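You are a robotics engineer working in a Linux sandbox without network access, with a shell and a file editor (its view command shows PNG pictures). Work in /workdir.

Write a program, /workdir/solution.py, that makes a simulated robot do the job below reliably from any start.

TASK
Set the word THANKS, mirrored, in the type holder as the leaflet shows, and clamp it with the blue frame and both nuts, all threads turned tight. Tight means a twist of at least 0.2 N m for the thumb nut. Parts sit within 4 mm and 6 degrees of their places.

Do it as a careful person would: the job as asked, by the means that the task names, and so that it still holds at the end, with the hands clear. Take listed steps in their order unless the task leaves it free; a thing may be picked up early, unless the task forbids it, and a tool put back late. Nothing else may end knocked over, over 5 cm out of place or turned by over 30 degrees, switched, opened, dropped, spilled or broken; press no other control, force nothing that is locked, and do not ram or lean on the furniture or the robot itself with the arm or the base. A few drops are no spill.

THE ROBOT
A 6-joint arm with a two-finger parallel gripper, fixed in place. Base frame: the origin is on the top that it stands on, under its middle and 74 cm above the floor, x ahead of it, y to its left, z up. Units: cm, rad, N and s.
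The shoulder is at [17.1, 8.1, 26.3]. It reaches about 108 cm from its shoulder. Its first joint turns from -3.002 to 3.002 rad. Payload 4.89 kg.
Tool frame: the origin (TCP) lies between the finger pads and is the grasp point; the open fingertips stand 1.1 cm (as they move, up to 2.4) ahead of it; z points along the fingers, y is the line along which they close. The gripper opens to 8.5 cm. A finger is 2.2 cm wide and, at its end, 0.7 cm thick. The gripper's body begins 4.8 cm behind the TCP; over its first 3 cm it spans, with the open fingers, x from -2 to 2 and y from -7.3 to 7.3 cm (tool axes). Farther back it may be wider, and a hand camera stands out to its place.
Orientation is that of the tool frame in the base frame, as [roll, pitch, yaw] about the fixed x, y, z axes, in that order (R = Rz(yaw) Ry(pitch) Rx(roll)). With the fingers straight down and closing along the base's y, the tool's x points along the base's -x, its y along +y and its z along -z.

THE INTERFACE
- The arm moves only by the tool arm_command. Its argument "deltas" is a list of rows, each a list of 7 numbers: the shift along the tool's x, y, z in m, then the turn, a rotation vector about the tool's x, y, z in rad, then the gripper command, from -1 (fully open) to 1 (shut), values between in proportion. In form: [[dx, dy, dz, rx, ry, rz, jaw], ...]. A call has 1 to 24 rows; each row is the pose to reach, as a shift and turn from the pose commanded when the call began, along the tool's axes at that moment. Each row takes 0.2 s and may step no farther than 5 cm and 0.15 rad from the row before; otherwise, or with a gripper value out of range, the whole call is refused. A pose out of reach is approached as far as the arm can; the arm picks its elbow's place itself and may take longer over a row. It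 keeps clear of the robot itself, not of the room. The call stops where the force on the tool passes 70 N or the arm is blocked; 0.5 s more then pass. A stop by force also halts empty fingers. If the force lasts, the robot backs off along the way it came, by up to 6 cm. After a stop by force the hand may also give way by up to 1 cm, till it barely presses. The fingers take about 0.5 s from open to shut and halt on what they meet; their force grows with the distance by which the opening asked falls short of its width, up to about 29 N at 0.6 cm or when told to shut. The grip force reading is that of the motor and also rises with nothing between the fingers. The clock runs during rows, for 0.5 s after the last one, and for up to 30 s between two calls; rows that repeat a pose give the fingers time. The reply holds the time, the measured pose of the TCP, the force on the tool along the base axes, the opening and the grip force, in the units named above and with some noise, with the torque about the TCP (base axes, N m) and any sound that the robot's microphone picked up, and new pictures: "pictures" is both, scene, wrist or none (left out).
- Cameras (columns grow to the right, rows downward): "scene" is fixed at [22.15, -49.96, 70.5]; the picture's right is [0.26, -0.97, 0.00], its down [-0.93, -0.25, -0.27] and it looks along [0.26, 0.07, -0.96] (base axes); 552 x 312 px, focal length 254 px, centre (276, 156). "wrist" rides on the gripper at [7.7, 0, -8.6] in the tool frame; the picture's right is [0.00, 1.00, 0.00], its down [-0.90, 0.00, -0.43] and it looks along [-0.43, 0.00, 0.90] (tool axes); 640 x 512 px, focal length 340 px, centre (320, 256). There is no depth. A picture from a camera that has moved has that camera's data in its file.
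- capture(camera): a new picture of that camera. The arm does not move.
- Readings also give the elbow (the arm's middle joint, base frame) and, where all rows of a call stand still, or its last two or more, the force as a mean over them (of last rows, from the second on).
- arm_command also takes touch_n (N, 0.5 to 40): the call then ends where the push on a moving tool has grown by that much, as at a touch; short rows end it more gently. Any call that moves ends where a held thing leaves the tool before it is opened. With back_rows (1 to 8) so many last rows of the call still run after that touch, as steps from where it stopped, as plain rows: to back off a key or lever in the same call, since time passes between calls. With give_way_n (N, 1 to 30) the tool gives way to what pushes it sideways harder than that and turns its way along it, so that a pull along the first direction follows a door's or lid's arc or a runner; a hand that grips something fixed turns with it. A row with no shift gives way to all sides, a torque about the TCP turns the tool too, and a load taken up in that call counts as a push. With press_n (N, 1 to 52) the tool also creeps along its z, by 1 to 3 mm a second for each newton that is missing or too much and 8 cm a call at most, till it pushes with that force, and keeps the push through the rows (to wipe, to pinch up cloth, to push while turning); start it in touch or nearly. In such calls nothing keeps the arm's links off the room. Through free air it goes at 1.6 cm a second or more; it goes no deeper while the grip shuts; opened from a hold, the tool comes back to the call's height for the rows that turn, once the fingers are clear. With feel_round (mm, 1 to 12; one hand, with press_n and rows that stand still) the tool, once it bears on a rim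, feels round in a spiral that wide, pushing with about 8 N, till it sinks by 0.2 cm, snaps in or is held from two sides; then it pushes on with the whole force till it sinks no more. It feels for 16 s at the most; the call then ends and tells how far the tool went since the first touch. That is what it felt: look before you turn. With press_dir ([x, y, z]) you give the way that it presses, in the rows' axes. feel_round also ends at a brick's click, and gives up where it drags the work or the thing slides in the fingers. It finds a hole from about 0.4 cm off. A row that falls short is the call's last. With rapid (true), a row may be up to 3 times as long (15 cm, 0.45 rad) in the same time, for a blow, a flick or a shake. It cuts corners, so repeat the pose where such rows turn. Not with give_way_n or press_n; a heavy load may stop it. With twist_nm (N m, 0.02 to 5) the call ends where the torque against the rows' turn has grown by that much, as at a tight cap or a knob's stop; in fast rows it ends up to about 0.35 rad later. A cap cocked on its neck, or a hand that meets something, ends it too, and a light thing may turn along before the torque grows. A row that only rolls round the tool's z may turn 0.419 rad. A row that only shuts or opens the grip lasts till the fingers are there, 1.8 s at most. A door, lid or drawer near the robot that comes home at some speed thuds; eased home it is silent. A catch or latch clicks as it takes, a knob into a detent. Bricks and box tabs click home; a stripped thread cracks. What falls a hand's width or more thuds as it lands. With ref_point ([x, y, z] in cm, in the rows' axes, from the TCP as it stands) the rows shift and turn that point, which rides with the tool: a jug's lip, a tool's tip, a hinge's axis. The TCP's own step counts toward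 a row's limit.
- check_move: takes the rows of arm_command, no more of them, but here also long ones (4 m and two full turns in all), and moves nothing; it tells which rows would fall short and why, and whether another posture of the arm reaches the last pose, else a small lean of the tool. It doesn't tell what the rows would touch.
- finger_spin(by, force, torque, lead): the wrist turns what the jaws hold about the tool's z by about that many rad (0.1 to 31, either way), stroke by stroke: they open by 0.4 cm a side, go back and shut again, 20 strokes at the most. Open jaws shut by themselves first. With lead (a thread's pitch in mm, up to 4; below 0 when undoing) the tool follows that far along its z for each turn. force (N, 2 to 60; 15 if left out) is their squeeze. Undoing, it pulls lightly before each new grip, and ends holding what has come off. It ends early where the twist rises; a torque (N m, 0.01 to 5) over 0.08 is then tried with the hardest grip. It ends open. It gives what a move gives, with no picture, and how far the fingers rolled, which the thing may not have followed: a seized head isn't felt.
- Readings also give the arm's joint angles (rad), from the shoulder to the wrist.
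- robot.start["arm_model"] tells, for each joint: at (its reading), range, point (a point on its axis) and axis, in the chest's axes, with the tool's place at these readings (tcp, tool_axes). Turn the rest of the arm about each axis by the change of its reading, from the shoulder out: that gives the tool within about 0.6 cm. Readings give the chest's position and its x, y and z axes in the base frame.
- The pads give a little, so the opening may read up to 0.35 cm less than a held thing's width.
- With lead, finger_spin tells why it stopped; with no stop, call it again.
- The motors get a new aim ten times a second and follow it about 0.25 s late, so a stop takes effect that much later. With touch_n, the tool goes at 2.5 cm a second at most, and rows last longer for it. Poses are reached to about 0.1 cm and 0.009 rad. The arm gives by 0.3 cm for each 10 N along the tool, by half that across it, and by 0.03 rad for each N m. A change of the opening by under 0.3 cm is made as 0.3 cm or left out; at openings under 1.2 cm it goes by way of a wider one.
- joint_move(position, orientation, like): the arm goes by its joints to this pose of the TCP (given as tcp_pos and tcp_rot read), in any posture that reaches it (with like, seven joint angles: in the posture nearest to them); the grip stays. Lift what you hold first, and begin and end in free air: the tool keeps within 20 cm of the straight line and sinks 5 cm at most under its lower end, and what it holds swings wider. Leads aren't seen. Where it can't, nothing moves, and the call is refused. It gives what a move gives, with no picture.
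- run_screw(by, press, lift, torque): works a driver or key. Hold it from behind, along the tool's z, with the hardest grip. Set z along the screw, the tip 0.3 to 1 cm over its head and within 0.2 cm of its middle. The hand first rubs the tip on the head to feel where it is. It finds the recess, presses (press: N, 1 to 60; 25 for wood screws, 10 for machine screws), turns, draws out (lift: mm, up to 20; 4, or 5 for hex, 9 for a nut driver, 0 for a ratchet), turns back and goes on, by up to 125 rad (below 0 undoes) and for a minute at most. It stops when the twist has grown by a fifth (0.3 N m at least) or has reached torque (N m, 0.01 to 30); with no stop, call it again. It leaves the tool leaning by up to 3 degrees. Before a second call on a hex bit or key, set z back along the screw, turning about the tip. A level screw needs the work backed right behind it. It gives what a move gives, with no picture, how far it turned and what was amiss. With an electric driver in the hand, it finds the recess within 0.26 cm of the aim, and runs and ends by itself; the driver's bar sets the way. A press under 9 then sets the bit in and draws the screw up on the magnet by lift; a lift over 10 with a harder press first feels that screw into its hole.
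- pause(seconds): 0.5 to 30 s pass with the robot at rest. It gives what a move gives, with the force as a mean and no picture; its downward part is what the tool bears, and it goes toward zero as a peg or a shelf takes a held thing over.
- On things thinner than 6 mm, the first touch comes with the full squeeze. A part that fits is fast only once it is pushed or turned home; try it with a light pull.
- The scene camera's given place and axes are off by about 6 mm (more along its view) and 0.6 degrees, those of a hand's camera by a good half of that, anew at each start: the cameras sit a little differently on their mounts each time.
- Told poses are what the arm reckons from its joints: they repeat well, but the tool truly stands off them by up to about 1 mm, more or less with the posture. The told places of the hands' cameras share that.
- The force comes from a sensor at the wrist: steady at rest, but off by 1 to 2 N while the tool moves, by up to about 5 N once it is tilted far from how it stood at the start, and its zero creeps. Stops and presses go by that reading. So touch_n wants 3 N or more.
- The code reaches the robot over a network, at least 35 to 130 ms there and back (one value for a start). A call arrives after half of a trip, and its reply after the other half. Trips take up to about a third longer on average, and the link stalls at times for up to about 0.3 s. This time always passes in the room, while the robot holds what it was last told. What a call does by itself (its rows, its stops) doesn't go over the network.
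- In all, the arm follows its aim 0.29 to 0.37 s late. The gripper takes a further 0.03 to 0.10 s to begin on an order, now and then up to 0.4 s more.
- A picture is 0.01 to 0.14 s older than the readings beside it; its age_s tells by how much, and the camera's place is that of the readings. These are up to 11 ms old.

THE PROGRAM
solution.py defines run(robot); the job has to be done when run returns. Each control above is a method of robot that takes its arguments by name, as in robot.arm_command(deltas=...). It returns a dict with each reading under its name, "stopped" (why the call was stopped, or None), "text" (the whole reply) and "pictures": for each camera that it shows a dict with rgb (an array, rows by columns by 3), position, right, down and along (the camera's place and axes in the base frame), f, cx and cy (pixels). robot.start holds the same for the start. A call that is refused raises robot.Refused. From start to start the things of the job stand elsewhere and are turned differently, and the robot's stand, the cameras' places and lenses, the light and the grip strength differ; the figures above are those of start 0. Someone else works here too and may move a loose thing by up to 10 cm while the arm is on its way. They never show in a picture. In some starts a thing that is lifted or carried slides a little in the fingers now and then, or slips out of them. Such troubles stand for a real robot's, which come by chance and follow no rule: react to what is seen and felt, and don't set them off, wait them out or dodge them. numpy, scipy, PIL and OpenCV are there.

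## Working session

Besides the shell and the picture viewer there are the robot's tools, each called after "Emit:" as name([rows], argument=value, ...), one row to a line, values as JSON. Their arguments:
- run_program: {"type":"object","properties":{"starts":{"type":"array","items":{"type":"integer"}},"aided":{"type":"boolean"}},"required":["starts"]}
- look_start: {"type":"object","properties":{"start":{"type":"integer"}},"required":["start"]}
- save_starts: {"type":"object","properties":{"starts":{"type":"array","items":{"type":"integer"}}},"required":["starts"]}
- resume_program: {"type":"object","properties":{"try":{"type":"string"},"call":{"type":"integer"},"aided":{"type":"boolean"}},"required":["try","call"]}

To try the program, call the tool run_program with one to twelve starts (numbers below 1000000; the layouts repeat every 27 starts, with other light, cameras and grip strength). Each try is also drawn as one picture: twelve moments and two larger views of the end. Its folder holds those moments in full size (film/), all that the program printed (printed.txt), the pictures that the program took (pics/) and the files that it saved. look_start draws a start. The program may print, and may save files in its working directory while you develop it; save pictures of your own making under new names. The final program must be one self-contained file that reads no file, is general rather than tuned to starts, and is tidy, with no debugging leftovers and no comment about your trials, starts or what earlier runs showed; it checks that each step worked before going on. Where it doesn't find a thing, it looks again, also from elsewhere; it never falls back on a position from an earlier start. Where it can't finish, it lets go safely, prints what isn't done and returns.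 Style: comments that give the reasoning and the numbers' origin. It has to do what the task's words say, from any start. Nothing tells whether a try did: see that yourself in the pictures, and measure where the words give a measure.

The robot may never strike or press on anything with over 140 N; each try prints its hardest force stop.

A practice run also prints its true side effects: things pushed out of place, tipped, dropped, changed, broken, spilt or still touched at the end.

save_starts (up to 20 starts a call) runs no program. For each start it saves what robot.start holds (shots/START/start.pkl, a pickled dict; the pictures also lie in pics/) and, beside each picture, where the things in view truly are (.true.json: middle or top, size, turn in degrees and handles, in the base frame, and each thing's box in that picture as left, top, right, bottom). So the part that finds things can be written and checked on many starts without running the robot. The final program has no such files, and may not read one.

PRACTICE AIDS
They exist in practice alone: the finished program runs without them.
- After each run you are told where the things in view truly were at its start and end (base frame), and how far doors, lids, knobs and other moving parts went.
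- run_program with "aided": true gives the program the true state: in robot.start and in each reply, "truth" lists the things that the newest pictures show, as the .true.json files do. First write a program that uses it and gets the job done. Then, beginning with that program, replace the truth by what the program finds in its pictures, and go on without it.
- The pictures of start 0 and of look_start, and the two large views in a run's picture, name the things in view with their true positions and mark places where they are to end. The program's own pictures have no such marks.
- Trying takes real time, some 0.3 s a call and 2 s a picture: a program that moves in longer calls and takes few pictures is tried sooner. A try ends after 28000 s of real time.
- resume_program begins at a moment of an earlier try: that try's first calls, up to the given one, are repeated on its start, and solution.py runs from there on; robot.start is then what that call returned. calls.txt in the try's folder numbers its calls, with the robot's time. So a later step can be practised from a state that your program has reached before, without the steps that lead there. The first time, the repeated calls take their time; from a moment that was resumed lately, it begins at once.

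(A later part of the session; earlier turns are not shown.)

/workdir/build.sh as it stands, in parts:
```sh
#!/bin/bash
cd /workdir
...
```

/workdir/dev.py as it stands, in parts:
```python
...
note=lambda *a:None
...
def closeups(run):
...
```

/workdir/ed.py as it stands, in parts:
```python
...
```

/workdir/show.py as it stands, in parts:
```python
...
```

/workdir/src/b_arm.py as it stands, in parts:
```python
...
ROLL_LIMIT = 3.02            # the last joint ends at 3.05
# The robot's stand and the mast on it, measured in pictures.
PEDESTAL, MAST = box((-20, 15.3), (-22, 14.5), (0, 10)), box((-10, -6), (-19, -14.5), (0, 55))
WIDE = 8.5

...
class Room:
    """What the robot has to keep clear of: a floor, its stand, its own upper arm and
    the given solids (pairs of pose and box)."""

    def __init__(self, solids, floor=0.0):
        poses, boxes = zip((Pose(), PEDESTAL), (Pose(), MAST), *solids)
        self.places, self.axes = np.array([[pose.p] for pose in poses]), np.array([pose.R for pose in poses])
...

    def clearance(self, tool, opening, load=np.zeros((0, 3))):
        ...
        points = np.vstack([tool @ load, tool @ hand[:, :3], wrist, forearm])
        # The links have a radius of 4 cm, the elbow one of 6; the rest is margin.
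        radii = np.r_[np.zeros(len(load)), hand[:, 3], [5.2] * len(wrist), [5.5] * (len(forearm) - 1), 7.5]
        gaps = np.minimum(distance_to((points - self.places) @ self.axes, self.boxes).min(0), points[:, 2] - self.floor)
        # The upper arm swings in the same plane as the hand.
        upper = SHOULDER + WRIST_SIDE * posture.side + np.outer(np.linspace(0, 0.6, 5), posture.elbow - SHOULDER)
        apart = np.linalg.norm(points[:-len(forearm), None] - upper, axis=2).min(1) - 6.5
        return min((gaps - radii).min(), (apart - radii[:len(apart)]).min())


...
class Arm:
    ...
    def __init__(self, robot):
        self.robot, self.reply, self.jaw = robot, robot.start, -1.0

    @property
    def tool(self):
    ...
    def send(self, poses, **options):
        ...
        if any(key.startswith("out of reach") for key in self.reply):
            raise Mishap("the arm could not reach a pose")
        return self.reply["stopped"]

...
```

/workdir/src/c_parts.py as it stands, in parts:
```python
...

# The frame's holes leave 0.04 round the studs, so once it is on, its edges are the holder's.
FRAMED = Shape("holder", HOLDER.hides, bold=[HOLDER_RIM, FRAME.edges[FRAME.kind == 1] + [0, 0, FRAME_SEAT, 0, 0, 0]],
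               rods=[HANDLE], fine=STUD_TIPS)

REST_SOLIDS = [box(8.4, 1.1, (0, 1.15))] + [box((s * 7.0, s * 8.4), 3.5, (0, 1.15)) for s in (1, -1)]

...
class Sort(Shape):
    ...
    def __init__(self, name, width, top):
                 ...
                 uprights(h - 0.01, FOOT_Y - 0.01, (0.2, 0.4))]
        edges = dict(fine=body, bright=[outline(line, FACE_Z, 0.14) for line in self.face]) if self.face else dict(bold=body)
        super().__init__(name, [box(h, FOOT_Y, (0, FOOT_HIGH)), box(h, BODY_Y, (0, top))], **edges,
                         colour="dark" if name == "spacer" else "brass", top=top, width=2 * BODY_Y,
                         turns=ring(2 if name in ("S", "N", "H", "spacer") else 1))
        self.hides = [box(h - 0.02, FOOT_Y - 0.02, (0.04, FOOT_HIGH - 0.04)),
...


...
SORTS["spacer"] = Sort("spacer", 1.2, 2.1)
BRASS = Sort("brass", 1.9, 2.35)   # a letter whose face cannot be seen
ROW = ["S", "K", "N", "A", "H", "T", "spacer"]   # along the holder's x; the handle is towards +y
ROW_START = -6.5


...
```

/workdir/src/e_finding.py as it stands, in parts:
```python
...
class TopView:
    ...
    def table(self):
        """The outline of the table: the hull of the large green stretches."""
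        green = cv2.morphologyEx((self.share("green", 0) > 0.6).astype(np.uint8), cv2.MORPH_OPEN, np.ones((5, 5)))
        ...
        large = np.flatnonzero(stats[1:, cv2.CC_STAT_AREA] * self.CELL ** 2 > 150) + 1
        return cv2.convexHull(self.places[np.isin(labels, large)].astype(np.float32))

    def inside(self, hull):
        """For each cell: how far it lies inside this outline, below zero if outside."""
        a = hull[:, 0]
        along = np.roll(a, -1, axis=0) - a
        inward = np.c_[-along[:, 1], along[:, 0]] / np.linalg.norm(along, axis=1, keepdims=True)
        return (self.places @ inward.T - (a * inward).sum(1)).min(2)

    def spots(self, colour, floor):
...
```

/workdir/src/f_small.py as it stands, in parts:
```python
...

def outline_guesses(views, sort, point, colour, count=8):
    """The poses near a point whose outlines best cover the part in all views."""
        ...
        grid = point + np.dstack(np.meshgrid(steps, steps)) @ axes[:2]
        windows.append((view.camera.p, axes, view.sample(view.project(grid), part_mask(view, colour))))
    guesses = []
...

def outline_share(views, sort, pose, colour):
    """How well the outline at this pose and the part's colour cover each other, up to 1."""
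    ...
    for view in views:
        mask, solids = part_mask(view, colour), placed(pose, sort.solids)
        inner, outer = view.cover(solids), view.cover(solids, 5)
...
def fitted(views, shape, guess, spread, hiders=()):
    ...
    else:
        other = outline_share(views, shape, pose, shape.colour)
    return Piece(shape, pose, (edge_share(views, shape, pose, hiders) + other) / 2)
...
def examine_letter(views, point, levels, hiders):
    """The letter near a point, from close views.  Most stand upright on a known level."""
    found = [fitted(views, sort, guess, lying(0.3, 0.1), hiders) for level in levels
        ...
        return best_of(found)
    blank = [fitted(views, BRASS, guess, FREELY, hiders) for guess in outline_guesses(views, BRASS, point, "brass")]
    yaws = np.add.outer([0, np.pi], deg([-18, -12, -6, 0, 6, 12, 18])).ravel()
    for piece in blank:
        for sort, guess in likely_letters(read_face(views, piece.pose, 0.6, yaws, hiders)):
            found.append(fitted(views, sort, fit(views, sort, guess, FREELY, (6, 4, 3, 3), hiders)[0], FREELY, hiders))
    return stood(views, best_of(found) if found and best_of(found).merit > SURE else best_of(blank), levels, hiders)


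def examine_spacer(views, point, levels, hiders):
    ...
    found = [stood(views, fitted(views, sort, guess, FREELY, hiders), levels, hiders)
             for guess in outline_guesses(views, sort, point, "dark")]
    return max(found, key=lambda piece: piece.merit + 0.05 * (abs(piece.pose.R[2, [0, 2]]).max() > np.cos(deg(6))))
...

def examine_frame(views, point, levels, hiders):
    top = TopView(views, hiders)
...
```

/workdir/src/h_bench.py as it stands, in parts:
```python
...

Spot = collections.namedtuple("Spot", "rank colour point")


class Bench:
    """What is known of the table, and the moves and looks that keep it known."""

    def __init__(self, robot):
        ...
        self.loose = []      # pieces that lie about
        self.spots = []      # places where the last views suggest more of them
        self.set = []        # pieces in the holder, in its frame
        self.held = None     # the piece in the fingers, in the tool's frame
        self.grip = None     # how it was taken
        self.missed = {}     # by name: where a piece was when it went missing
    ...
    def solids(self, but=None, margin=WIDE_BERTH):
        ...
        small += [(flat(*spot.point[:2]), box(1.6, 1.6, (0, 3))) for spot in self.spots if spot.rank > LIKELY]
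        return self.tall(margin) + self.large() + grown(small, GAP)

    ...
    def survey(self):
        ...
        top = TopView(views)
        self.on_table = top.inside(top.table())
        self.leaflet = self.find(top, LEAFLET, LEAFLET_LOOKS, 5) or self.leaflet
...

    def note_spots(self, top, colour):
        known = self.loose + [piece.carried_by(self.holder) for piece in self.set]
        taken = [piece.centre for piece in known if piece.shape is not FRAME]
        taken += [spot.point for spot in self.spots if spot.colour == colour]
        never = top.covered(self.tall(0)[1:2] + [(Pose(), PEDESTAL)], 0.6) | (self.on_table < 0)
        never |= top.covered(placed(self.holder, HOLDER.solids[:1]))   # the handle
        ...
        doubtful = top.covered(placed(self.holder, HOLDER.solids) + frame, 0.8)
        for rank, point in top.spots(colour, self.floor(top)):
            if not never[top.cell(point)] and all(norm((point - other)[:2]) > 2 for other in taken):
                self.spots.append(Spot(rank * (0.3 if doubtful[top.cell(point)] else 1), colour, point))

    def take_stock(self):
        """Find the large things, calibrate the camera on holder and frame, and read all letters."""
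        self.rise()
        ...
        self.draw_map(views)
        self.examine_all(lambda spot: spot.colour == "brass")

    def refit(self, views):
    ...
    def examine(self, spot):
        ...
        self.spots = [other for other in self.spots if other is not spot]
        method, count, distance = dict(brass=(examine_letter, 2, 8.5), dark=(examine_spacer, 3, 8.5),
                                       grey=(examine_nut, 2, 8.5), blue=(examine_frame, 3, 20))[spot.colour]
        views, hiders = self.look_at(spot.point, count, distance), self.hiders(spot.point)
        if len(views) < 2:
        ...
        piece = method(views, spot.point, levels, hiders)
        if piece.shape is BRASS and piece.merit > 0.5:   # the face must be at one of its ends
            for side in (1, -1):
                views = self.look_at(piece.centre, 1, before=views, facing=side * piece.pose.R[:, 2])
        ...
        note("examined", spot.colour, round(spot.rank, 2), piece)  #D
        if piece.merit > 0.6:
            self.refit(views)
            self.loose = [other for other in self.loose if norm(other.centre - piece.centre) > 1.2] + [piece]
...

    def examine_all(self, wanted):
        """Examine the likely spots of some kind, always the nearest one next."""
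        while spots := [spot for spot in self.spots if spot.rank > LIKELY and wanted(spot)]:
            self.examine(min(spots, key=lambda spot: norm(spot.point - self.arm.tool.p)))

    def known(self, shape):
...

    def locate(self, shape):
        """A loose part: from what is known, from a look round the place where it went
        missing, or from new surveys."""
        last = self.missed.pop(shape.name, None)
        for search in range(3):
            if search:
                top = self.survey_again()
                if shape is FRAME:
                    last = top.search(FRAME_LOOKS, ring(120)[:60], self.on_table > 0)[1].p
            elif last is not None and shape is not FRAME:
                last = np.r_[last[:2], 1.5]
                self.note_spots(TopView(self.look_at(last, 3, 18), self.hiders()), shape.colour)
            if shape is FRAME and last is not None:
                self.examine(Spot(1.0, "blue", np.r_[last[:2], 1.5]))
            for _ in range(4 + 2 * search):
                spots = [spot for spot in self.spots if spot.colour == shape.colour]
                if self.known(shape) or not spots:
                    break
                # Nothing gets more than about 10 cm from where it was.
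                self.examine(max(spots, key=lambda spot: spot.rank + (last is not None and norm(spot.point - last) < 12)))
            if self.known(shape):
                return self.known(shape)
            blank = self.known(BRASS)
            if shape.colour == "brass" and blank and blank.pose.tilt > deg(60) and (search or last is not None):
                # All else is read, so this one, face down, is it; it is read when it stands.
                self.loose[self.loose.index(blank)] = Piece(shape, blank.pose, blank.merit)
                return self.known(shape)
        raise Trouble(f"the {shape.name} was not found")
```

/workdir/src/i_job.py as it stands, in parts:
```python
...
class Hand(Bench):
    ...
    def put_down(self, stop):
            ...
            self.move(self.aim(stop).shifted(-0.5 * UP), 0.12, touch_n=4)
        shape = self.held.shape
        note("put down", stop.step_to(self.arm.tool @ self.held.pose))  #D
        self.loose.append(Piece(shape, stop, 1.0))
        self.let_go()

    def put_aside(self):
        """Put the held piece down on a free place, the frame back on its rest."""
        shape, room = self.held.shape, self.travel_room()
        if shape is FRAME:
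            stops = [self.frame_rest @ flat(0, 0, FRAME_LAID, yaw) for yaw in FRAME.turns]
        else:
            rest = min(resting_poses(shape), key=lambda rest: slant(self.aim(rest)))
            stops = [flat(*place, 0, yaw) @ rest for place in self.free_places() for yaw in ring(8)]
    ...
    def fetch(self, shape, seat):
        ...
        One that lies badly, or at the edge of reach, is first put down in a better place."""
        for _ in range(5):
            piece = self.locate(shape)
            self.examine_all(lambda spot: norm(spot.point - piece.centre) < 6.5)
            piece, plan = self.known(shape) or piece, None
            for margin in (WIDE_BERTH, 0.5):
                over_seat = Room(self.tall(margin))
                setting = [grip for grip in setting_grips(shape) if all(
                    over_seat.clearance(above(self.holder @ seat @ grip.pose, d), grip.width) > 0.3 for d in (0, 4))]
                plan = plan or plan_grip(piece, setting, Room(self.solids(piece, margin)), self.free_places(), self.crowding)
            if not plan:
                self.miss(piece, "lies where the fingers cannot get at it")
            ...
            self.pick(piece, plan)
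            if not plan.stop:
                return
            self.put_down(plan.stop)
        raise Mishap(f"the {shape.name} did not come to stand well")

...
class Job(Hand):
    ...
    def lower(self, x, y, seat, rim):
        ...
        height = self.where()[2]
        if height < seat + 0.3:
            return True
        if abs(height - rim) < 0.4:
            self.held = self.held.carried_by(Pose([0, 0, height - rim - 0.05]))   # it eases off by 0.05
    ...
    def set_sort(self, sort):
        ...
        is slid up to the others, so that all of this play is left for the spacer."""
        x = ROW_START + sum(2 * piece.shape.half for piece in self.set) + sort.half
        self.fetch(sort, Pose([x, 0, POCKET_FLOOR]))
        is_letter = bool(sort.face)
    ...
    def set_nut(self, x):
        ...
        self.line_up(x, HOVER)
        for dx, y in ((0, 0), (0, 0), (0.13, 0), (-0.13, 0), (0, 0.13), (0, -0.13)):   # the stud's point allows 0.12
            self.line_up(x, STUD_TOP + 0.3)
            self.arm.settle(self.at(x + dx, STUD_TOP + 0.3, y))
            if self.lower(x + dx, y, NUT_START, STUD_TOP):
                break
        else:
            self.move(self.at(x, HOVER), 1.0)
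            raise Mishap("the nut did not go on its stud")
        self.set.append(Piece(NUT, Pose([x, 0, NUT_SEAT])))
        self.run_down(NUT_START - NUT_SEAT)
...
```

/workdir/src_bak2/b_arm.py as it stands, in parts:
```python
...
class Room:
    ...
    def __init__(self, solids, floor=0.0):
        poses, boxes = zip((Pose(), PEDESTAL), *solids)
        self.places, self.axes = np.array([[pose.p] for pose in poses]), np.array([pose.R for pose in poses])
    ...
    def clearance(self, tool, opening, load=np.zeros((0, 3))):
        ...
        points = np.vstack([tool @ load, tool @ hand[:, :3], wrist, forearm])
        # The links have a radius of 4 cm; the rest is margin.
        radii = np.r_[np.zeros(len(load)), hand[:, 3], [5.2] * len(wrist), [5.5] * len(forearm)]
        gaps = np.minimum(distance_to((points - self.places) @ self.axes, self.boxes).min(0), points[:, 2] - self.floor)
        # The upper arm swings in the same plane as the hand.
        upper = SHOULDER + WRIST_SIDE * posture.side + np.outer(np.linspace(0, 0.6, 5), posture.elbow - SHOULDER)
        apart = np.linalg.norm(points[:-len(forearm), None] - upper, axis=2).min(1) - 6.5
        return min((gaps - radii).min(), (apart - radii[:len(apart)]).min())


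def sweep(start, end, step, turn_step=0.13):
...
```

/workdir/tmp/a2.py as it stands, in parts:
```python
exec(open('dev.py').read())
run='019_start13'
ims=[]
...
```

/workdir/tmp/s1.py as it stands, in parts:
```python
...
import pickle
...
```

```bash
cd /workdir && ./build.sh && python3 - <<'E'
import glob,re
for run in sorted(glob.glob('runs/019*')):
    out={}
    for l in open(run+'/notes.txt'):
        if ' STEP ' in l: k=' '.join(l.split()[2:-1]).replace('setting the ','').replace('screwing on the ','')[:12]
        m=re.search(r'lowered \[(\S+) (\S+) (\S+)\]',l)
        if m: out.setdefault(k,[]).append(m[3])
    print(run[-7:],'; '.join(k+' '+','.join(v) for k,v in out.items()))
E
python3 show.py '019_start5,019_start2' 'closed|left|spacer \['
```

```text
1901 solution.py
start10 S -0.02; K 0.01; N 0.04; A -0.01; H 0.02; T 0.05; spacer 0.01; laying the f -0.01; nut by the S 0.03; nut by the s 0.51,0.83,0.68,0.73,0.21
start13 
start17 
_start2 S 0.03; K -0.00; N 0.02; A -0.01; H -0.01; T 0.04; spacer -0.04; laying the f 0.05; nut by the S 0.07; nut by the s 0.58,0.74,0.72,0.16
start27 S -0.01; K -0.01; N -0.00; A -0.03; H -0.03; T 0.00; spacer 0.52,0.14; laying the f 0.01; nut by the S 0.65,0.67,0.17; nut by the s 0.06
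_start3 S 0.02; K -0.01; N -0.01; A 0.01; H -0.04; T -0.02; spacer -0.02; laying the f 0.02; nut by the S 0.61,0.15; nut by the s 0.01
_start4 S -0.03; K -0.00; N 0.01; A -0.02; H -0.04; T 0.40,-0.01; spacer -0.00; laying the f 1.26,-0.03; nut by the S 0.04; nut by the s 0.12
_start5 S 0.03; K -0.03; N 0.05; A -0.02; H 0.02; T -0.03; spacer -0.01; laying the f 0.03; nut by the S 0.49,0.83,0.20; nut by the s 0.51,0.81,0.71,0.70,0.21
== 019_start2 634 calls
   101 closed up [0.02 -0.02 -0.05] [0.3, 0.0, 0.0]
   104 left S 0.91 [-0.03 0.01 -0.00 0.00 0.00 -0.17]
   155 closed up [0.00 -0.05 -0.01] [-0.7, -0.6, -0.9]
   158 left K 0.96 [0.02 -0.05 -0.00 -0.00 0.00 -0.36]
   207 closed up [-0.02 -0.04 -0.01] [0.1, -0.1, 0.7]
   210 left N 0.93 [0.03 -0.03 -0.00 -0.00 0.00 -0.30]
   259 closed up [-0.02 0.00 -0.00] [0.2, -0.4, -0.8]
   262 left A 0.95 [0.02 0.00 -0.00 0.00 -0.00 0.04]
   312 closed up [0.02 0.04 -0.02] [0.4, 0.0, -0.2]
   315 left H 0.86 [0.03 0.02 -0.00 0.00 0.00 -0.25]
   367 closed up [0.10 0.00 -0.04] [-0.4, 0.1, 0.2]
   370 left T 0.95 [-0.04 0.01 -0.00 0.00 0.00 -0.37]
   390 spacer [0.66 0.66]
   405 closed up [0.08 -0.04 0.04] [-0.4, 0.1, 0.9]
   414 left spacer 0.69 [-0.16 -0.05 0.00 -0.00 0.00 -0.06]
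   448 left frame 0.9 [-0.04 0.02 0.00 -0.00 -0.00 0.05]
== 019_start5 645 calls
   121 closed up [0.02 -0.00 -0.05] [-0.3, 0.1, 0.5]
   124 left S 0.97 [-0.00 -0.01 -0.00 -0.00 0.00 0.38]
   232 closed up [-0.04 -0.04 -0.05] [-0.6, 0.9, 0.2]
   235 left K 0.98 [0.06 -0.03 -0.00 -0.00 0.00 0.27]
   267 closed up [0.07 -0.03 0.01] [-0.6, 0.6, -1.0]
   270 left N 0.94 [-0.04 0.02 -0.00 0.00 0.00 0.32]
   302 closed up [0.04 -0.03 -0.05] [-0.4, 0.2, 0.3]
   305 left A 0.96 [-0.01 -0.01 -0.00 -0.00 0.00 0.32]
   337 closed up [0.32 -0.02 -0.04] [-0.6, -0.1, 0.4]
   339 closed up [0.05 -0.05 -0.06] [-0.8, 1.1, -0.4]
   342 left H 0.88 [0.01 -0.03 -0.00 -0.00 0.00 0.09]
   374 closed up [0.06 0.03 -0.02] [-0.5, 0.6, -0.1]
   377 left T 0.93 [0.01 -0.02 -0.00 -0.00 0.00 0.45]
   399 spacer [-2.11 -2.10]
   414 closed up [-0.01 -0.08 0.12] [-0.1, 0.4, -0.3]
   423 left spacer 0.61 [-0.02 -0.01 0.00 -0.00 0.00 0.06]
   457 left frame 0.82 [-0.01 -0.04 0.00 0.00 0.00 -0.27]
```

```bash
cd /workdir && cp -r src src_bak3 && cat > tmp/e1.py <<'E'
exec(open('ed.py').read())
edit('b_arm.py',
('''# The robot's stand and the mast on it, measured in pictures.
PEDESTAL, MAST = box((-20, 15.3), (-22, 14.5), (0, 10)), box((-10, -6), (-19, -14.5), (0, 55))
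''','''# The robot's stand and the foot of the mast on it, measured in pictures.
PEDESTAL, MAST = box((-20, 15.3), (-22, 14.5), (0, 10)), np.array([-8.0, -16.7])
# How near the robot lets itself come to the axes of mast and upper arm, as check_move tells.
MAST_RADIUS, HAND_TO_ARM, WRIST_TO_ARM = 3.5, 9.3, 7.6
'''),
('''    """What the robot has to keep clear of: a floor, its stand, its own upper arm and
    the given solids (pairs of pose and box)."""''','''    """What the robot has to keep clear of: a floor, its stand and mast, its own upper arm
    and the given solids (pairs of pose and box)."""'''),
('(Pose(), PEDESTAL), (Pose(), MAST), *solids)','(Pose(), PEDESTAL), *solids)'),
('''        # The links have a radius of 4 cm, the elbow one of 6; the rest is margin.
        radii = np.r_[np.zeros(len(load)), hand[:, 3], [5.2] * len(wrist), [5.5] * (len(forearm) - 1), 7.5]
        gaps = np.minimum(distance_to((points - self.places) @ self.axes, self.boxes).min(0), points[:, 2] - self.floor)
        # The upper arm swings in the same plane as the hand.
        upper = SHOULDER + WRIST_SIDE * posture.side + np.outer(np.linspace(0, 0.6, 5), posture.elbow - SHOULDER)
        apart = np.linalg.norm(points[:-len(forearm), None] - upper, axis=2).min(1) - 6.5
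        return min((gaps - radii).min(), (apart - radii[:len(apart)]).min())
''','''        # The links have a radius of 4 cm; the rest is margin.
        radii = np.r_[np.zeros(len(load)), hand[:, 3], [5.2] * len(wrist), [5.5] * len(forearm)]
        gaps = np.min([distance_to((points - self.places) @ self.axes, self.boxes).min(0), points[:, 2] - self.floor,
                       np.linalg.norm(points[:, :2] - MAST, axis=1) - MAST_RADIUS], axis=0) - radii
        # The upper arm swings in the same plane as the hand.
        upper = SHOULDER + WRIST_SIDE * posture.side + np.outer(np.linspace(0, 0.6, 5), posture.elbow - SHOULDER)
        apart = (np.linalg.norm(points[:, None] - upper, axis=2).min(1) - radii)[:-len(forearm)]
        return min(gaps.min(), apart[:-len(wrist)].min() - HAND_TO_ARM, apart[-len(wrist):].min() - WRIST_TO_ARM)
'''),
('''        self.robot, self.reply, self.jaw = robot, robot.start, -1.0
''','''        self.robot, self.reply, self.jaw = robot, robot.start, -1.0
        self.stalls = []   # places beyond which the arm would not go
'''),
('''            raise Mishap("the arm could not reach a pose")
''','''            self.stalls.append(self.tool.p)
            raise Mishap("the arm could not reach a pose")
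'''))
edit('c_parts.py',
('''# The frame's holes leave 0.04 round the studs, so once it is on, its edges are the holder's.
FRAMED = Shape("holder", HOLDER.hides, bold=[HOLDER_RIM, FRAME.edges[FRAME.kind == 1] + [0, 0, FRAME_SEAT, 0, 0, 0]],
               rods=[HANDLE], fine=STUD_TIPS)

''',''),
('''        edges = dict(fine=body, bright=[outline(line, FACE_Z, 0.14) for line in self.face]) if self.face else dict(bold=body)
''','''        face = [outline(line, FACE_Z, 0.14) for line in self.face]
        edges = dict(fine=body, bright=face) if face else dict(bold=body)
'''),
('''turns=ring(2 if name in ("S", "N", "H", "spacer") else 1))''','''turns=ring(2 if name in ("S", "N", "H") or not face else 1))'''),
('''BRASS = Sort("brass", 1.9, 2.35)   # a letter whose face cannot be seen
ROW = ["S", "K", "N", "A", "H", "T", "spacer"]   # along the holder's x; the handle is towards +y
ROW_START = -6.5
''','''BLANKS = {name: Sort("letter", 2 * SORTS[name].half, 2.35) for name in FACES}   # for faces that cannot be read
ROW = ["S", "K", "N", "A", "H", "T", "spacer"]   # along the holder's x; the handle is towards +y
ROW_X = {name: -6.5 + sum(2 * SORTS[other].half for other in ROW[:i]) + SORTS[name].half for i, name in enumerate(ROW)}

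# The frame hides the pocket; the faces of the set letters are the plainest marks then.
FRAMED = Shape(
    "holder", HOLDER.hides, bold=[HOLDER_RIM], rods=[HANDLE],
    bright=[SORTS[name].edges[SORTS[name].kind == 2] + [x, 0, POCKET_FLOOR, 0, 0, 0] for name, x in ROW_X.items()
            if name in FACES],
    fine=STUD_TIPS + [outline(rectangle(11.87, 2.02), FRAME_SEAT + 0.44, 0.4, 0.25)])
'''))
edit('e_finding.py',
('''        """The outline of the table: the hull of the large green stretches."""''',
 '''        """For each cell: how far inside the table it lies.  The table is square to the
        robot, and takes in all large green stretches."""'''),
('''        return cv2.convexHull(self.places[np.isin(labels, large)].astype(np.float32))

    def inside(self, hull):
        """For each cell: how far it lies inside this outline, below zero if outside."""
        a = hull[:, 0]
        along = np.roll(a, -1, axis=0) - a
        inward = np.c_[-along[:, 1], along[:, 0]] / np.linalg.norm(along, axis=1, keepdims=True)
        return (self.places @ inward.T - (a * inward).sum(1)).min(2)
''','''        places = self.places[np.isin(labels, large)]
        return -distance_to(self.places, np.array([places.min(0), places.max(0)]))
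'''))
edit('f_small.py',
('''    """The letter near a point, from close views.  Most stand upright on a known level."""''',
 '''    """The letter near a point, from close views.  Most stand upright on a known level, some
    lean.  A face turned sideways mirrors the table too dimly to be read, and gives a blank."""'''),
('''    blank = [fitted(views, BRASS, guess, FREELY, hiders) for guess in outline_guesses(views, BRASS, point, "brass")]
    yaws = np.add.outer([0, np.pi], deg([-18, -12, -6, 0, 6, 12, 18])).ravel()
    for piece in blank:
        for sort, guess in likely_letters(read_face(views, piece.pose, 0.6, yaws, hiders)):
            found.append(fitted(views, sort, fit(views, sort, guess, FREELY, (6, 4, 3, 3), hiders)[0], FREELY, hiders))
    return stood(views, best_of(found) if found and best_of(found).merit > SURE else best_of(blank), levels, hiders)
''','''    middling = BLANKS["K"]
    rough = [fitted(views, middling, guess, FREELY, hiders) for guess in outline_guesses(views, middling, point)]
    yaws = np.add.outer([0, np.pi], deg([-18, -12, -6, 0, 6, 12, 18])).ravel()
    for pose in (piece.pose for piece in rough if piece.pose.tilt < deg(60)):
        for sort, guess in likely_letters(read_face(views, pose, 0.6, yaws, hiders)):
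            found.append(fitted(views, sort, fit(views, sort, guess, FREELY, (6, 4, 3, 3), hiders)[0], FREELY, hiders))
    if not found or best_of(found).merit < SURE:
        found = [fitted(views, blank, piece.pose, FREELY, hiders)
                 for piece in sorted(rough, key=lambda piece: -piece.merit)[:4] for blank in BLANKS.values()]
    return stood(views, best_of(found), levels, hiders)
'''),
('def outline_guesses(views, sort, point, colour, count=8):','def outline_guesses(views, sort, point, count=8):'),
('view.sample(view.project(grid), part_mask(view, colour))','view.sample(view.project(grid), part_mask(view, sort.colour))'),
('def outline_share(views, sort, pose, colour):','def outline_share(views, shape, pose):'),
('mask, solids = part_mask(view, colour), placed(pose, sort.solids)','mask, solids = part_mask(view, shape.colour), placed(pose, shape.solids)'),
('outline_share(views, shape, pose, shape.colour)','outline_share(views, shape, pose)'),
('outline_guesses(views, sort, point, "dark")]','outline_guesses(views, sort, point)]'),
('''def examine_frame(''','''def examine_steel(views, point, levels, hiders):
    """A nut may look as dark as the spacer, and the spacer's top as light as a nut."""
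    nut = examine_nut(views, point, levels, hiders)
    return nut if nut.merit > 0.78 else best_of([nut, examine_spacer(views, point, levels, hiders)])


def examine_frame('''))
edit('h_bench.py',
('''Spot = collections.namedtuple("Spot", "rank colour point")
''','''Spot = collections.namedtuple("Spot", "rank colour point")
# By colour: how a spot is examined, in how many views, from what distance.
CLOSE_LOOKS = dict(brass=(examine_letter, 2, 8.5), dark=(examine_steel, 3, 8.5), grey=(examine_steel, 3, 8.5),
                   blue=(examine_frame, 3, 20))
'''),
('''        return self.tall(margin) + self.large() + grown(small, GAP)''',
'''        small += [(Pose(place), box(1, 1, 1)) for place in self.arm.stalls]
        return self.tall(margin) + self.large() + grown(small, GAP)'''),
('self.on_table = top.inside(top.table())','self.on_table = top.table()'),
('''        self.spots = []
        for colour in ("brass", "dark", "grey"):
            self.note_spots(top, colour)
''','''        self.loose = [piece for piece in self.loose if piece.shape not in BLANKS.values()]   # worth a new look
        self.spots = []
        self.note_spots(top)
'''),
('''    def note_spots(self, top, colour):''','''    def note_spots(self, top):'''),
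('''        taken += [spot.point for spot in self.spots if spot.colour == colour]
''',''),
('''        for rank, point in top.spots(colour, self.floor(top)):
            if not never[top.cell(point)] and all(norm((point - other)[:2]) > 2 for other in taken):
                self.spots.append(Spot(rank * (0.3 if doubtful[top.cell(point)] else 1), colour, point))
''','''        found = [Spot(rank * (0.3 if doubtful[top.cell(point)] else 1), colour, point)
                 for colour in ("brass", "dark", "grey") for rank, point in top.spots(colour, self.floor(top))
                 if not never[top.cell(point)]]
        found, self.spots = sorted(found + self.spots, key=lambda spot: -spot.rank), []
        for spot in found:
            others = taken + [other.point for other in self.spots if akin(other.colour, spot.colour)]
            if all(norm((spot.point - other)[:2]) > 2 for other in others):
                self.spots.append(spot)
'''),
('''

class Bench:''','''

def akin(colour, other):
    return CLOSE_LOOKS[colour] == CLOSE_LOOKS[other]


class Bench:'''),
('''"""Find the large things, calibrate the camera on holder and frame, and read all letters."""''','''"""Find the large things, calibrate the camera on holder and frame, and map the table."""'''),
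('''        self.examine_all(lambda spot: spot.colour == "brass")
''',''),
('''        method, count, distance = dict(brass=(examine_letter, 2, 8.5), dark=(examine_spacer, 3, 8.5),
                                       grey=(examine_nut, 2, 8.5), blue=(examine_frame, 3, 20))[spot.colour]
''','''        method, count, distance = CLOSE_LOOKS[spot.colour]
'''),
('''        if piece.shape is BRASS and piece.merit > 0.5:   # the face must be at one of its ends
''','''        if piece.shape in BLANKS.values() and piece.merit > 0.5:   # its ends show best how it lies
'''),
('''    def examine_all(self, wanted):
        """Examine the likely spots of some kind, always the nearest one next."""
        while spots := [spot for spot in self.spots if spot.rank > LIKELY and wanted(spot)]:
            self.examine(min(spots, key=lambda spot: norm(spot.point - self.arm.tool.p)))
''','''    def examine_round(self, piece):
        """Examine the likely spots that may be in the way of the fingers at a piece."""
        while spots := [spot for spot in self.spots if spot.rank > LIKELY and norm(spot.point - piece.centre) < 6.5]:
            self.examine(spots[0])
'''))
s=open('src/h_bench.py').read()
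i=s.index('    def locate(self, shape):')
s=s[:i]+'''    def locate(self, shape):
        """A loose part: from what is known, from a look round the place where it went
        missing, or from new surveys.  For a letter, it may be a blank that has to be
        stood up before it can be read."""
        last = self.missed.pop(shape.name, self.missed.pop("letter", None))

        def promise(spot):   # nothing gets much over 10 cm from where it was
            return spot.rank * (4 if last is not None and norm(spot.point - last) < 13 else 1)

        for search in range(3):
            if search:
                top = self.survey_again()
                if shape is FRAME:
                    last = top.search(FRAME_LOOKS, ring(120)[:60], self.on_table > 0)[1].p
            elif last is not None and shape is not FRAME:
                self.note_spots(TopView(self.look_at(np.r_[last[:2], 1.5], 3, 18), self.hiders()))
            if shape is FRAME and last is not None:
                self.examine(Spot(1.0, "blue", np.r_[last[:2], 1.5]))
            for _ in range(11):
                spots = [spot for spot in self.spots
                         if akin(spot.colour, shape.colour) and promise(spot) > LIKELY / (1 + 2 * search)]
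                if self.known(shape) or self.known(BLANKS.get(shape.name)) or not spots:
                    break
                self.examine(max(spots, key=promise))
            blanks = [piece for piece in self.loose if piece.shape in BLANKS.values() and shape.name in BLANKS]
            if self.known(shape) or blanks:
                return self.known(shape) or min(blanks, key=lambda piece: abs(piece.shape.half - shape.half))
        raise Trouble(f"the {shape.name} was not found")
'''
s=s.replace('''        if piece.merit > 0.6:
            self.refit(views)''','''        # A letter that stands and cannot be read may be a spare one, and is left alone.
        if piece.merit > 0.6 and (piece.shape not in BLANKS.values() or piece.merit > SURE and piece.pose.tilt > 0.1):
            self.refit(views)''')
open('src/h_bench.py','w').write(s)
edit('i_job.py',
('''        shape = self.held.shape
        note("put down", stop.step_to(self.arm.tool @ self.held.pose))  #D
        self.loose.append(Piece(shape, stop, 1.0))
        self.let_go()
''','''        note("put down", stop.step_to(self.arm.tool @ self.held.pose))  #D
        piece = Piece(self.held.shape, stop, 1.0)
        if piece.shape in BLANKS.values() and stop.tilt < 0.1:   # now it can be read
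            self.spots.append(Spot(2.0, "brass", piece.centre))
        else:
            self.loose.append(piece)
        self.let_go()
'''),
('''        shape, room = self.held.shape, self.travel_room()
        if shape is FRAME:
            stops''','''        shape, room = self.held.shape, self.travel_room()
        # Straight up first: the piece may be in the holder, and deeper than it seems.
        self.move(self.arm.tool.shifted(UP * max(HOVER + 2.5 - (self.arm.tool @ self.held.centre)[2], 0)), 0.8)
        if shape is FRAME:
            stops'''),
('''        for _ in range(5):
            piece = self.locate(shape)
            self.examine_all(lambda spot: norm(spot.point - piece.centre) < 6.5)
''','''        for _ in range(7):
            piece = self.locate(shape)
            self.examine_round(piece)
'''),
('''                setting = [grip for grip in setting_grips(shape) if all(''','''                setting = [grip for grip in setting_grips(piece.shape) if all('''),
('''                plan = plan or plan_grip(piece, setting, Room(self.solids(piece, margin)), self.free_places(), self.crowding)
''','''                room = Room(self.solids(piece, margin))
                plan = plan or plan_grip(piece, setting, room, self.free_places(), self.crowding)
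'''),
('''            if not plan.stop:
                return
            self.put_down(plan.stop)
''','''            if plan.stop:
                self.put_down(plan.stop)
            elif piece.shape is shape:
                return
            else:
                self.put_aside()
'''),
('''        if height < seat + 0.3:
            return True
''','''        if height < seat + 0.43:   # a part that has slid in the fingers bears early; the rim is 0.6 higher at least
            return True
'''),
('''        x = ROW_START + sum(2 * piece.shape.half for piece in self.set) + sort.half
''','''        x = ROW_X[sort.name]
'''),
('''        for dx, y in ((0, 0), (0, 0), (0.13, 0), (-0.13, 0), (0, 0.13), (0, -0.13)):   # the stud's point allows 0.12
            self.line_up(x, STUD_TOP + 0.3)
            self.arm.settle(self.at(x + dx, STUD_TOP + 0.3, y))
            if self.lower(x + dx, y, NUT_START, STUD_TOP):
                break
        else:
            self.move(self.at(x, HOVER), 1.0)
            raise Mishap("the nut did not go on its stud")
''','''        self.line_up(x, STUD_TOP + 0.3)
        touched, first = self.move(self.at(x, NUT_START - 0.4), 0.1, touch_n=4), self.where()[2]
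        if touched and first > NUT_START + 0.2:   # the stud's point leads the nut only from 0.1 off
            self.arm.wait(6, press_n=8, feel_round=3)
        note("lowered", round(first - NUT_START, 2), self.where() - [x, 0, NUT_START], self.arm.reply["force"])  #D
        if not touched or self.where()[2] > max(NUT_START + 0.35, first - 0.4):
            raise Mishap("the nut did not go on its stud")
'''))
E
python3 tmp/e1.py && ./build.sh && sed -i 's/top.inside(top.table())/top.table()/' dev.py && cat tmp/p1.py | head -60
```

```text
1935 solution.py
exec(open('/workdir/dev.py').read())
L=pickle.load(open('layouts.pk','rb'))
def grown(solids,m): return [(p,b+np.array([[-m],[m]])) for p,b in solids]
def shape_of(k):
    if 'nut' in k: return NUT
    if 'spacer' in k: return SORTS['spacer']
    if 'letter' in k: return SORTS[k[-1].upper()]
    if k=='clamp frame': return FRAME
real={}
for run in RUNS:
    for tag,V,t in closeups(run):
        if t['tilt']:
            c=np.array(t['centre']); f=f'tmp/tilt{run[-2:]}.pk'
            if not os.path.exists(f):
                if tag=='spacer': p=best_of([fitted(V,SORTS[tag],g,FREELY) for g in outline_guesses(V,SORTS[tag],c,'dark')])
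                else: p=examine_letter(V,c,(0,.8),[])
                pickle.dump((p.pose.p,p.pose.R),open(f,'wb'))
            real[int(run.split('start')[1]),t['name']]=Pose(*pickle.load(open(f,'rb')))
for i,T in L.items():
    t0=time.time()
    h=tpose(T['type holder']); tall=grown([(tpose(T['leaflet'])@p,b) for p,b in LEAFLET_SOLIDS],1.3) if 'leaflet' in T else []
    fixed=tall+placed(h,HOLDER.solids)+placed(tpose(T['clamp frame']).at_height(0),REST_SOLIDS)+(placed(tpose(T['type board']),BOARD.solids) if 'type board' in T else [])
    P={k:Piece(shape_of(k),real.get((i,k)) or tpose(t)) for k,t in T.items() if shape_of(k)}
    last=tool_from_wrist(h.p+UP*14,[0,0,0]); out=[]; edge=-POCKET_X
    for k in ['brass letter '+c for c in 'sknaht']+['steel spacer','clamp frame','nut0','nut1']:
        if k not in P: continue
        p=P.pop(k); sh=p.shape
        if isinstance(sh,Sort): seat=Pose([edge+sh.half,0,0.8]); edge+=2*sh.half
        elif sh is FRAME: seat=Pose([0,0,1.45])
        else: seat=Pose([STUD_X*(1 if k=='nut0' else -1),0,1.95])
        R0=Room(tall); setting=[g for g in setting_grips(sh) if all(R0.clearance((h@seat@g.pose).shifted(UP*d),4)>0.5 for d in (0,4))]
        room=Room(fixed+grown([s for q in P.values() for s in q.solids],GAP))
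        allr=Room(fixed+[s for q in P.values() for s in q.solids])
        cand=[(x,y) for x in range(15,50,2) for y in range(-75,-20,2) if 45<np.hypot(x-6,y)<75 and distance_to((np.array([[x,y,0.3]])-allr.places)@allr.axes,allr.boxes).min()>6]
        cand.sort(key=lambda c:norm(c-h.p[:2])); places=[]
        for c in cand:
            if all(norm(np.subtract(c,q))>8 for q in places) and len(places)<3: places.append(c)
        s=k.split()[-1]+':'
        while True:
            pl=plan_grip(p,setting,room,places,lambda t,w:0)
            if pl is None: s+='TIGHT'; pl=plan_grip(p,setting,Room(grown(tall,-0.8)+fixed[len(tall):]+grown([s for q in P.values() for s in q.solids],GAP)),places,lambda t,w:0)
            if pl is None: s+='FAIL(%d)'%len(setting); break
            tool=pl.pose@pl.grip.pose
            tr=Room(fixed+[s for q in P.values() for s in q.solids],TRAVEL); t1=time.time()
            to=above(pl.stop@pl.grip.pose,LIFT) if pl.stop else (h@seat@pl.grip.pose).shifted(UP*3.5)
            for a,b in ((last,above(tool,LIFT)),(above(tool,LIFT),to)):
                w=route(a,b,lambda t:tr.clearance(t,pl.opening))
                if w is None or len(w)>1: s+='<%s %.0fs>'%(w and len(w),time.time()-t1)
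            last=to
            if pl.stop is None:
                if pl.opening<pl.grip.width+1 : s+='n'
                if pl.grip.cost>min(g.cost for g in setting)+0.2: s+='h'
                break
            s+='[%s %d>%d c%.1f]'%('y' if pl.grip.width==sh.width else 'f' if pl.grip.width==3 else 'x',np.degrees(slant(tool)),np.degrees(slant(pl.stop@pl.grip.pose)),pl.grip.cost); p=Piece(sh,pl.stop)
        if not s.endswith(':'): out.append(s)
    spin=min(Room(tall).clearance(tool_from_wrist(h@[s*STUD_X,0,4.7],[0,0,r]),3.9) for s in (1,-1) for r in np.linspace(-3,3,25))
    print(i,' '.join(out),'spin %.1f'%spin,'%.0fs'%(time.time()-t0))
```

```bash
cd /workdir && cat > tmp/t1.py <<'E'
exec(open('dev.py').read())
from multiprocessing import Pool
def show(p): return '%s w%.1f m%.2f c%s tilt %.0f'%(p.name,2*getattr(p.shape,'half',0),p.merit,np.round(p.centre,1),np.degrees(p.pose.tilt))
def one(run):
    out=[]
    for tag,V,t in closeups(run):
        c=np.array(t['centre'])+[0.4,-0.3,0]
        if tag in('nut','spacer'): p=examine_steel(V,c,(0,.8),[])
        elif t['tilt']: p=examine_letter(V,c,(0,.8),[])
        else: continue
        out.append('%s %s %s %s | %s'%(run[-7:],tag,t['centre'],t['tilt'],show(p)))
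    return out
def two(a):
    run,ns,pt=a
    return ['%s %s | %s'%(run,ns,show(examine_letter([rec(run,n) for n in ns],np.array(pt),(0,.8),[])))]
jobs=[('019_start13',(31,33,35,38),[27,-53.6,1.7]),('019_start13',(31,33),[27,-53.6,1.7]),('019_start13',(92,94,96,99),[39.7,-45.9,1.7]),('019_start13',(92,94),[39.7,-45.9,1.7])]
import re
for run in glob.glob('runs/019*'):
    ns=[int(f[-8:-4]) for f in sorted(glob.glob(run+'/v*.pkl'))]
    for l in open(run+'/notes.txt'):
        m=re.match(r'(\d+) examined brass \S+ (\w+)@\(([-\d.]+),([-\d.]+),([-\d.]+) y\S+ t(\d+)',l)
        if m and int(m[6])>0 and not (run.endswith('13') and float(m[4])<-40):
            k=ns.index(int(m[1])); jobs.append((run[5:],tuple(ns[k-3:k+1] if m[2]=='brass' else ns[k-1:k+1]),[float(m[3]),float(m[4]),1.7]))
with Pool(4) as P:
    for o in P.map(one,RUNS)+P.map(two,jobs):
        for l in o: print(l)
E
nproc; time python3 tmp/t1.py
```

```text
2
_start2 spacer [38.5, -85.5, 1.9] 0 | spacer w1.2 m0.79 c[ 38.3 -85.6   1.8] tilt 0
_start2 nut [32.1, -37.6, 0.7] 0 | nut w0.0 m0.85 c[ 32.  -37.7   0.6] tilt 0
_start5 k [28.9, -95.9, 1.0] 90 | letter w2.0 m0.86 c[ 28.8 -96.    0.9] tilt 90
_start5 spacer [43.8, -72.9, 1.1] 0 | spacer w1.2 m0.77 c[ 43.8 -73.    1.1] tilt 0
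_start5 nut [48.0, -26.7, 0.7] 0 | nut w0.0 m0.84 c[ 48.  -26.8   0.6] tilt 0
_start9 s [28.2, -91.5, 1.6] 20 | S w1.6 m0.79 c[ 28.2 -91.5   1.4] tilt 19
_start9 spacer [15.1, -76.3, 1.1] 0 | spacer w1.2 m0.71 c[ 15.  -76.3   1. ] tilt 0
_start9 nut [40.5, -50.3, 0.7] 0 | nut w0.0 m0.83 c[ 40.5 -50.3   0.6] tilt 0
start10 spacer [34.4, -69.0, 0.6] 90 | spacer w1.2 m0.84 c[ 34.4 -69.    0.5] tilt 92
start10 nut [40.5, -41.2, 0.7] 0 | nut w0.0 m0.88 c[ 40.5 -41.1   0.6] tilt 0
start11 s [32.1, -91.0, 1.7] 25 | S w1.6 m0.78 c[ 32.1 -91.    1.6] tilt 25
start11 spacer [32.0, -74.8, 1.9] 0 | spacer w1.2 m0.78 c[ 31.9 -74.8   1.8] tilt 0
start11 nut [41.5, -34.1, 0.7] 0 | nut w0.0 m0.83 c[ 41.5 -34.1   0.7] tilt 0
start13 a [26.9, -53.4, 1.0] 90 | letter w1.9 m0.82 c[ 26.9 -53.6   0.9] tilt 89
start13 spacer [33.5, -46.4, 1.1] 0 | spacer w1.2 m0.73 c[ 33.5 -46.5   1. ] tilt 0
start13 nut [29.2, -6.5, 0.7] 0 | nut w0.0 m0.87 c[29.2 -6.6  0.6] tilt 0
start14 k [40.8, -91.1, 1.7] 20 | letter w1.8 m0.81 c[ 40.7 -91.1   1.6] tilt 23
start14 spacer [36.7, -65.1, 1.1] 0 | spacer w1.2 m0.83 c[ 36.7 -65.1   1. ] tilt 0
start14 nut [48.8, -53.1, 0.7] 0 | nut w0.0 m0.90 c[ 48.8 -53.1   0.6] tilt 0
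start18 n [22.5, -69.4, 1.7] 22 | N w2.2 m0.87 c[ 22.5 -69.4   1.6] tilt 21
start18 spacer [40.3, -57.7, 1.1] 0 | spacer w1.2 m0.73 c[ 40.3 -57.8   1. ] tilt 0
start18 nut [20.9, -19.2, 0.7] 0 | nut w0.0 m0.87 c[ 20.9 -19.2   0.6] tilt 0
start22 a [43.3, -64.8, 1.7] 19 | A w2.0 m0.83 c[ 43.3 -64.9   1.6] tilt 19
start22 spacer [51.1, -77.9, 1.1] 0 | spacer w1.2 m0.77 c[ 51.1 -77.9   1. ] tilt 0
start22 nut [47.6, -17.4, 0.7] 0 | nut w0.0 m0.82 c[ 47.6 -17.4   0.7] tilt 0
start23 spacer [27.4, -97.7, 1.9] 0 | spacer w1.2 m0.77 c[ 27.4 -97.7   1.8] tilt 0
start23 nut [3.3, -41.0, 0.7] 0 | nut w0.0 m0.87 c[  3.3 -41.    0.6] tilt 0
start26 spacer [12.8, -72.2, 1.1] 0 | spacer w1.2 m0.81 c[ 12.8 -72.2   1. ] tilt 0
start26 nut [46.4, -16.7, 0.7] 0 | nut w0.0 m0.89 c[ 46.4 -16.6   0.6] tilt 0
019_start13 (31, 33, 35, 38) | letter w1.9 m0.77 c[ 26.9 -53.6   1. ] tilt 91
019_start13 (31, 33) | letter w1.6 m0.81 c[ 26.8 -53.6   1.2] tilt 91
019_start13 (92, 94, 96, 99) | letter w1.5 m0.78 c[ 39.7 -46.    1.4] tilt 105
019_start13 (92, 94) | letter w1.5 m0.79 c[ 39.6 -46.    1.3] tilt 104
019_start27 (59, 61, 63, 65) | letter w1.8 m0.67 c[26.  13.5  0.2] tilt 10
019_start5 (42, 44, 46, 49) | letter w1.8 m0.79 c[ 28.8 -95.9   0.9] tilt 91
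019_start5 (65, 67, 69, 71) | letter w2.0 m0.72 c[26.3  7.7  1. ] tilt 170
019_start5 (142, 144, 147, 149) | letter w1.4 m0.67 c[26.   8.6 -1.1] tilt 154
019_start2 (62, 64, 66, 69) | letter w1.4 m0.61 c[25.8  3.1  0.1] tilt 174
019_start13 (96, 99, 101, 103) | letter w1.4 m0.59 c[ 30.9 -21.    0.5] tilt 145
019_start13 (125, 127, 129, 131) | letter w1.8 m0.59 c[ 30.4 -29.1   1.7] tilt 89
019_start13 (153, 155, 157, 159) | letter w1.4 m0.62 c[ 30.7 -29.    1.8] tilt 135
019_start13 (181, 183, 185, 187) | letter w1.6 m0.62 c[ 31.7 -30.5   1. ] tilt 132
019_start13 (209, 211, 213, 215) | letter w1.6 m0.62 c[ 31.2 -29.3   1.5] tilt 114
019_start13 (237, 239, 241, 244) | letter w2.2 m0.60 c[ 31.6 -28.5   2.8] tilt 163
019_start13 (266, 268, 270, 272) | letter w1.8 m0.62 c[ 30.9 -29.1   1.7] tilt 61
019_start13 (294, 296, 298, 300) | letter w1.4 m0.63 c[ 30.8 -29.    1.4] tilt 138
019_start13 (322, 324, 326, 328) | letter w1.4 m0.62 c[ 31.1 -29.1   2.1] tilt 37
019_start4 (197, 199, 201, 203) | letter w2.2 m0.39 c[ 28.9 -57.8  -2. ] tilt 28
019_start4 (201, 203, 205, 207) | letter w1.4 m0.55 c[ 17.  -36.6  -0.4] tilt 87
019_start4 (209, 211, 213, 216) | letter w1.9 m0.62 c[ 32.7 -33.3  -0.3] tilt 129
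019_start3 (56, 58, 60, 62) | letter w1.4 m0.63 c[21.  14.   0.6] tilt 8
019_start3 (261, 263, 265, 267) | letter w2.0 m0.63 c[21.1 14.2  1.2] tilt 0
019_start3 (271, 273, 275, 279) | letter w1.4 m0.64 c[20.7 15.9 -1. ] tilt 175
019_start3 (322, 324, 326, 328) | letter w2.0 m0.63 c[21.1 13.8  1.2] tilt 0
real	1m6.391s
user	2m8.934s
sys	0m0.763s
```

```bash
cd /workdir && time timeout 550 python3 tmp/p1.py
```

```text
0 s:[x 15>14 c0.2] a:[x 14>14 c0.3] spacer:[x 7>7 c0.2] spin 1.8 2s
1 n:[y 14>14 c0.2] h:[y 7>7 c0.3] spacer:[x 30>30 c0.3] spin 2.4 1s
2 k:[y 7>7 c0.4] n:[y 7>7 c0.6] a:[y 14>14 c0.4] h:[x 14>14 c0.2] t:TIGHT<2 0s><2 0s>[y 29>29 c0.6] spin 2.4 3s
3 n:[y 14>14 c0.2] h:[x 7>7 c0.2] t:[x 7>7 c0.2] spacer:[x 7>7 c0.3] nut0:[y 14>14 c0.5] spin 2.4 2s
4 s:[x 7>7 c0.2] k:[x 14>14 c0.6] n:[y 7>7 c0.2] spacer:[x 22>22 c0.3] spin 2.4 1s
5 s:[x 7>7 c0.2] k:[y 24>22 c0.5][y 52>37 c0.6] spin 2.4 1s
6  spin 2.4 1s
7 n:[y 22>22 c0.3] t:[x 7>7 c0.3] spin 2.4 1s
8 n:[y 15>15 c0.2] nut1:[y 7>7 c0.4] spin 2.4 1s
9 s:[x 10>30 c0.3] n:[y 22>22 c0.3] h:[x 15>15 c0.2] spacer:[x 7>7 c0.2] spin 2.4 1s
10 a:[y 22>22 c0.5] spacer:<2 0s>[y 55>37 c1.5] spin 2.4 1s
11 s:[x 12>37 c0.3] h:[y 14>14 c0.3] spin 2.4 1s
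12 s:[y 7>7 c0.4] n:[y 7>7 c0.3] a:[y 15>15 c0.4] spin 2.4 1s
13 n:[y 7>7 c0.2] a:[y 0>0 c0.4][y 29>59 c0.6] nut0:[y 14>14 c0.4] spin 2.2 1s
14 k:[x 33>52 c0.4] h:[y 7>7 c0.3] spin 2.4 1s
15 n:[y 7>7 c0.3] h:[y 7>7 c0.3] spacer:<2 0s>[y 37>37 c0.7] spin 2.4 1s
16 nut0:[y 14>14 c0.4] spin 2.4 1s
17 s:[x 7>7 c0.2] n:[y 15>15 c0.3] spacer:TIGHT<2 0s>[y 14>14 c0.7] nut0:[y 14>14 c0.5] spin 1.2 3s
18 a:[x 0>0 c0.2] nut0:[y 14>14 c0.4] spin 2.4 1s
19 k:[x 7>7 c0.2] nut1:[y 7>7 c0.4] spin 2.4 1s
20 h:[y 37>37 c0.4] spin 2.4 1s
21 a:[y 15>15 c0.4] spin 2.4 1s
22 n:n h:[x 7>7 c0.2] spin 2.4 1s
23 n:[y 22>22 c0.3] h:h spacer:[x 22>22 c0.3] nut0:[y 14>14 c0.4] spin 2.4 1s
24  spin 2.4 0s
25 h:[x 14>14 c0.3] t:[x 22>22 c0.3] spin 2.4 1s
26  spin 2.4 1s
real	0m32.851s
user	0m32.906s
sys	0m0.128s
```

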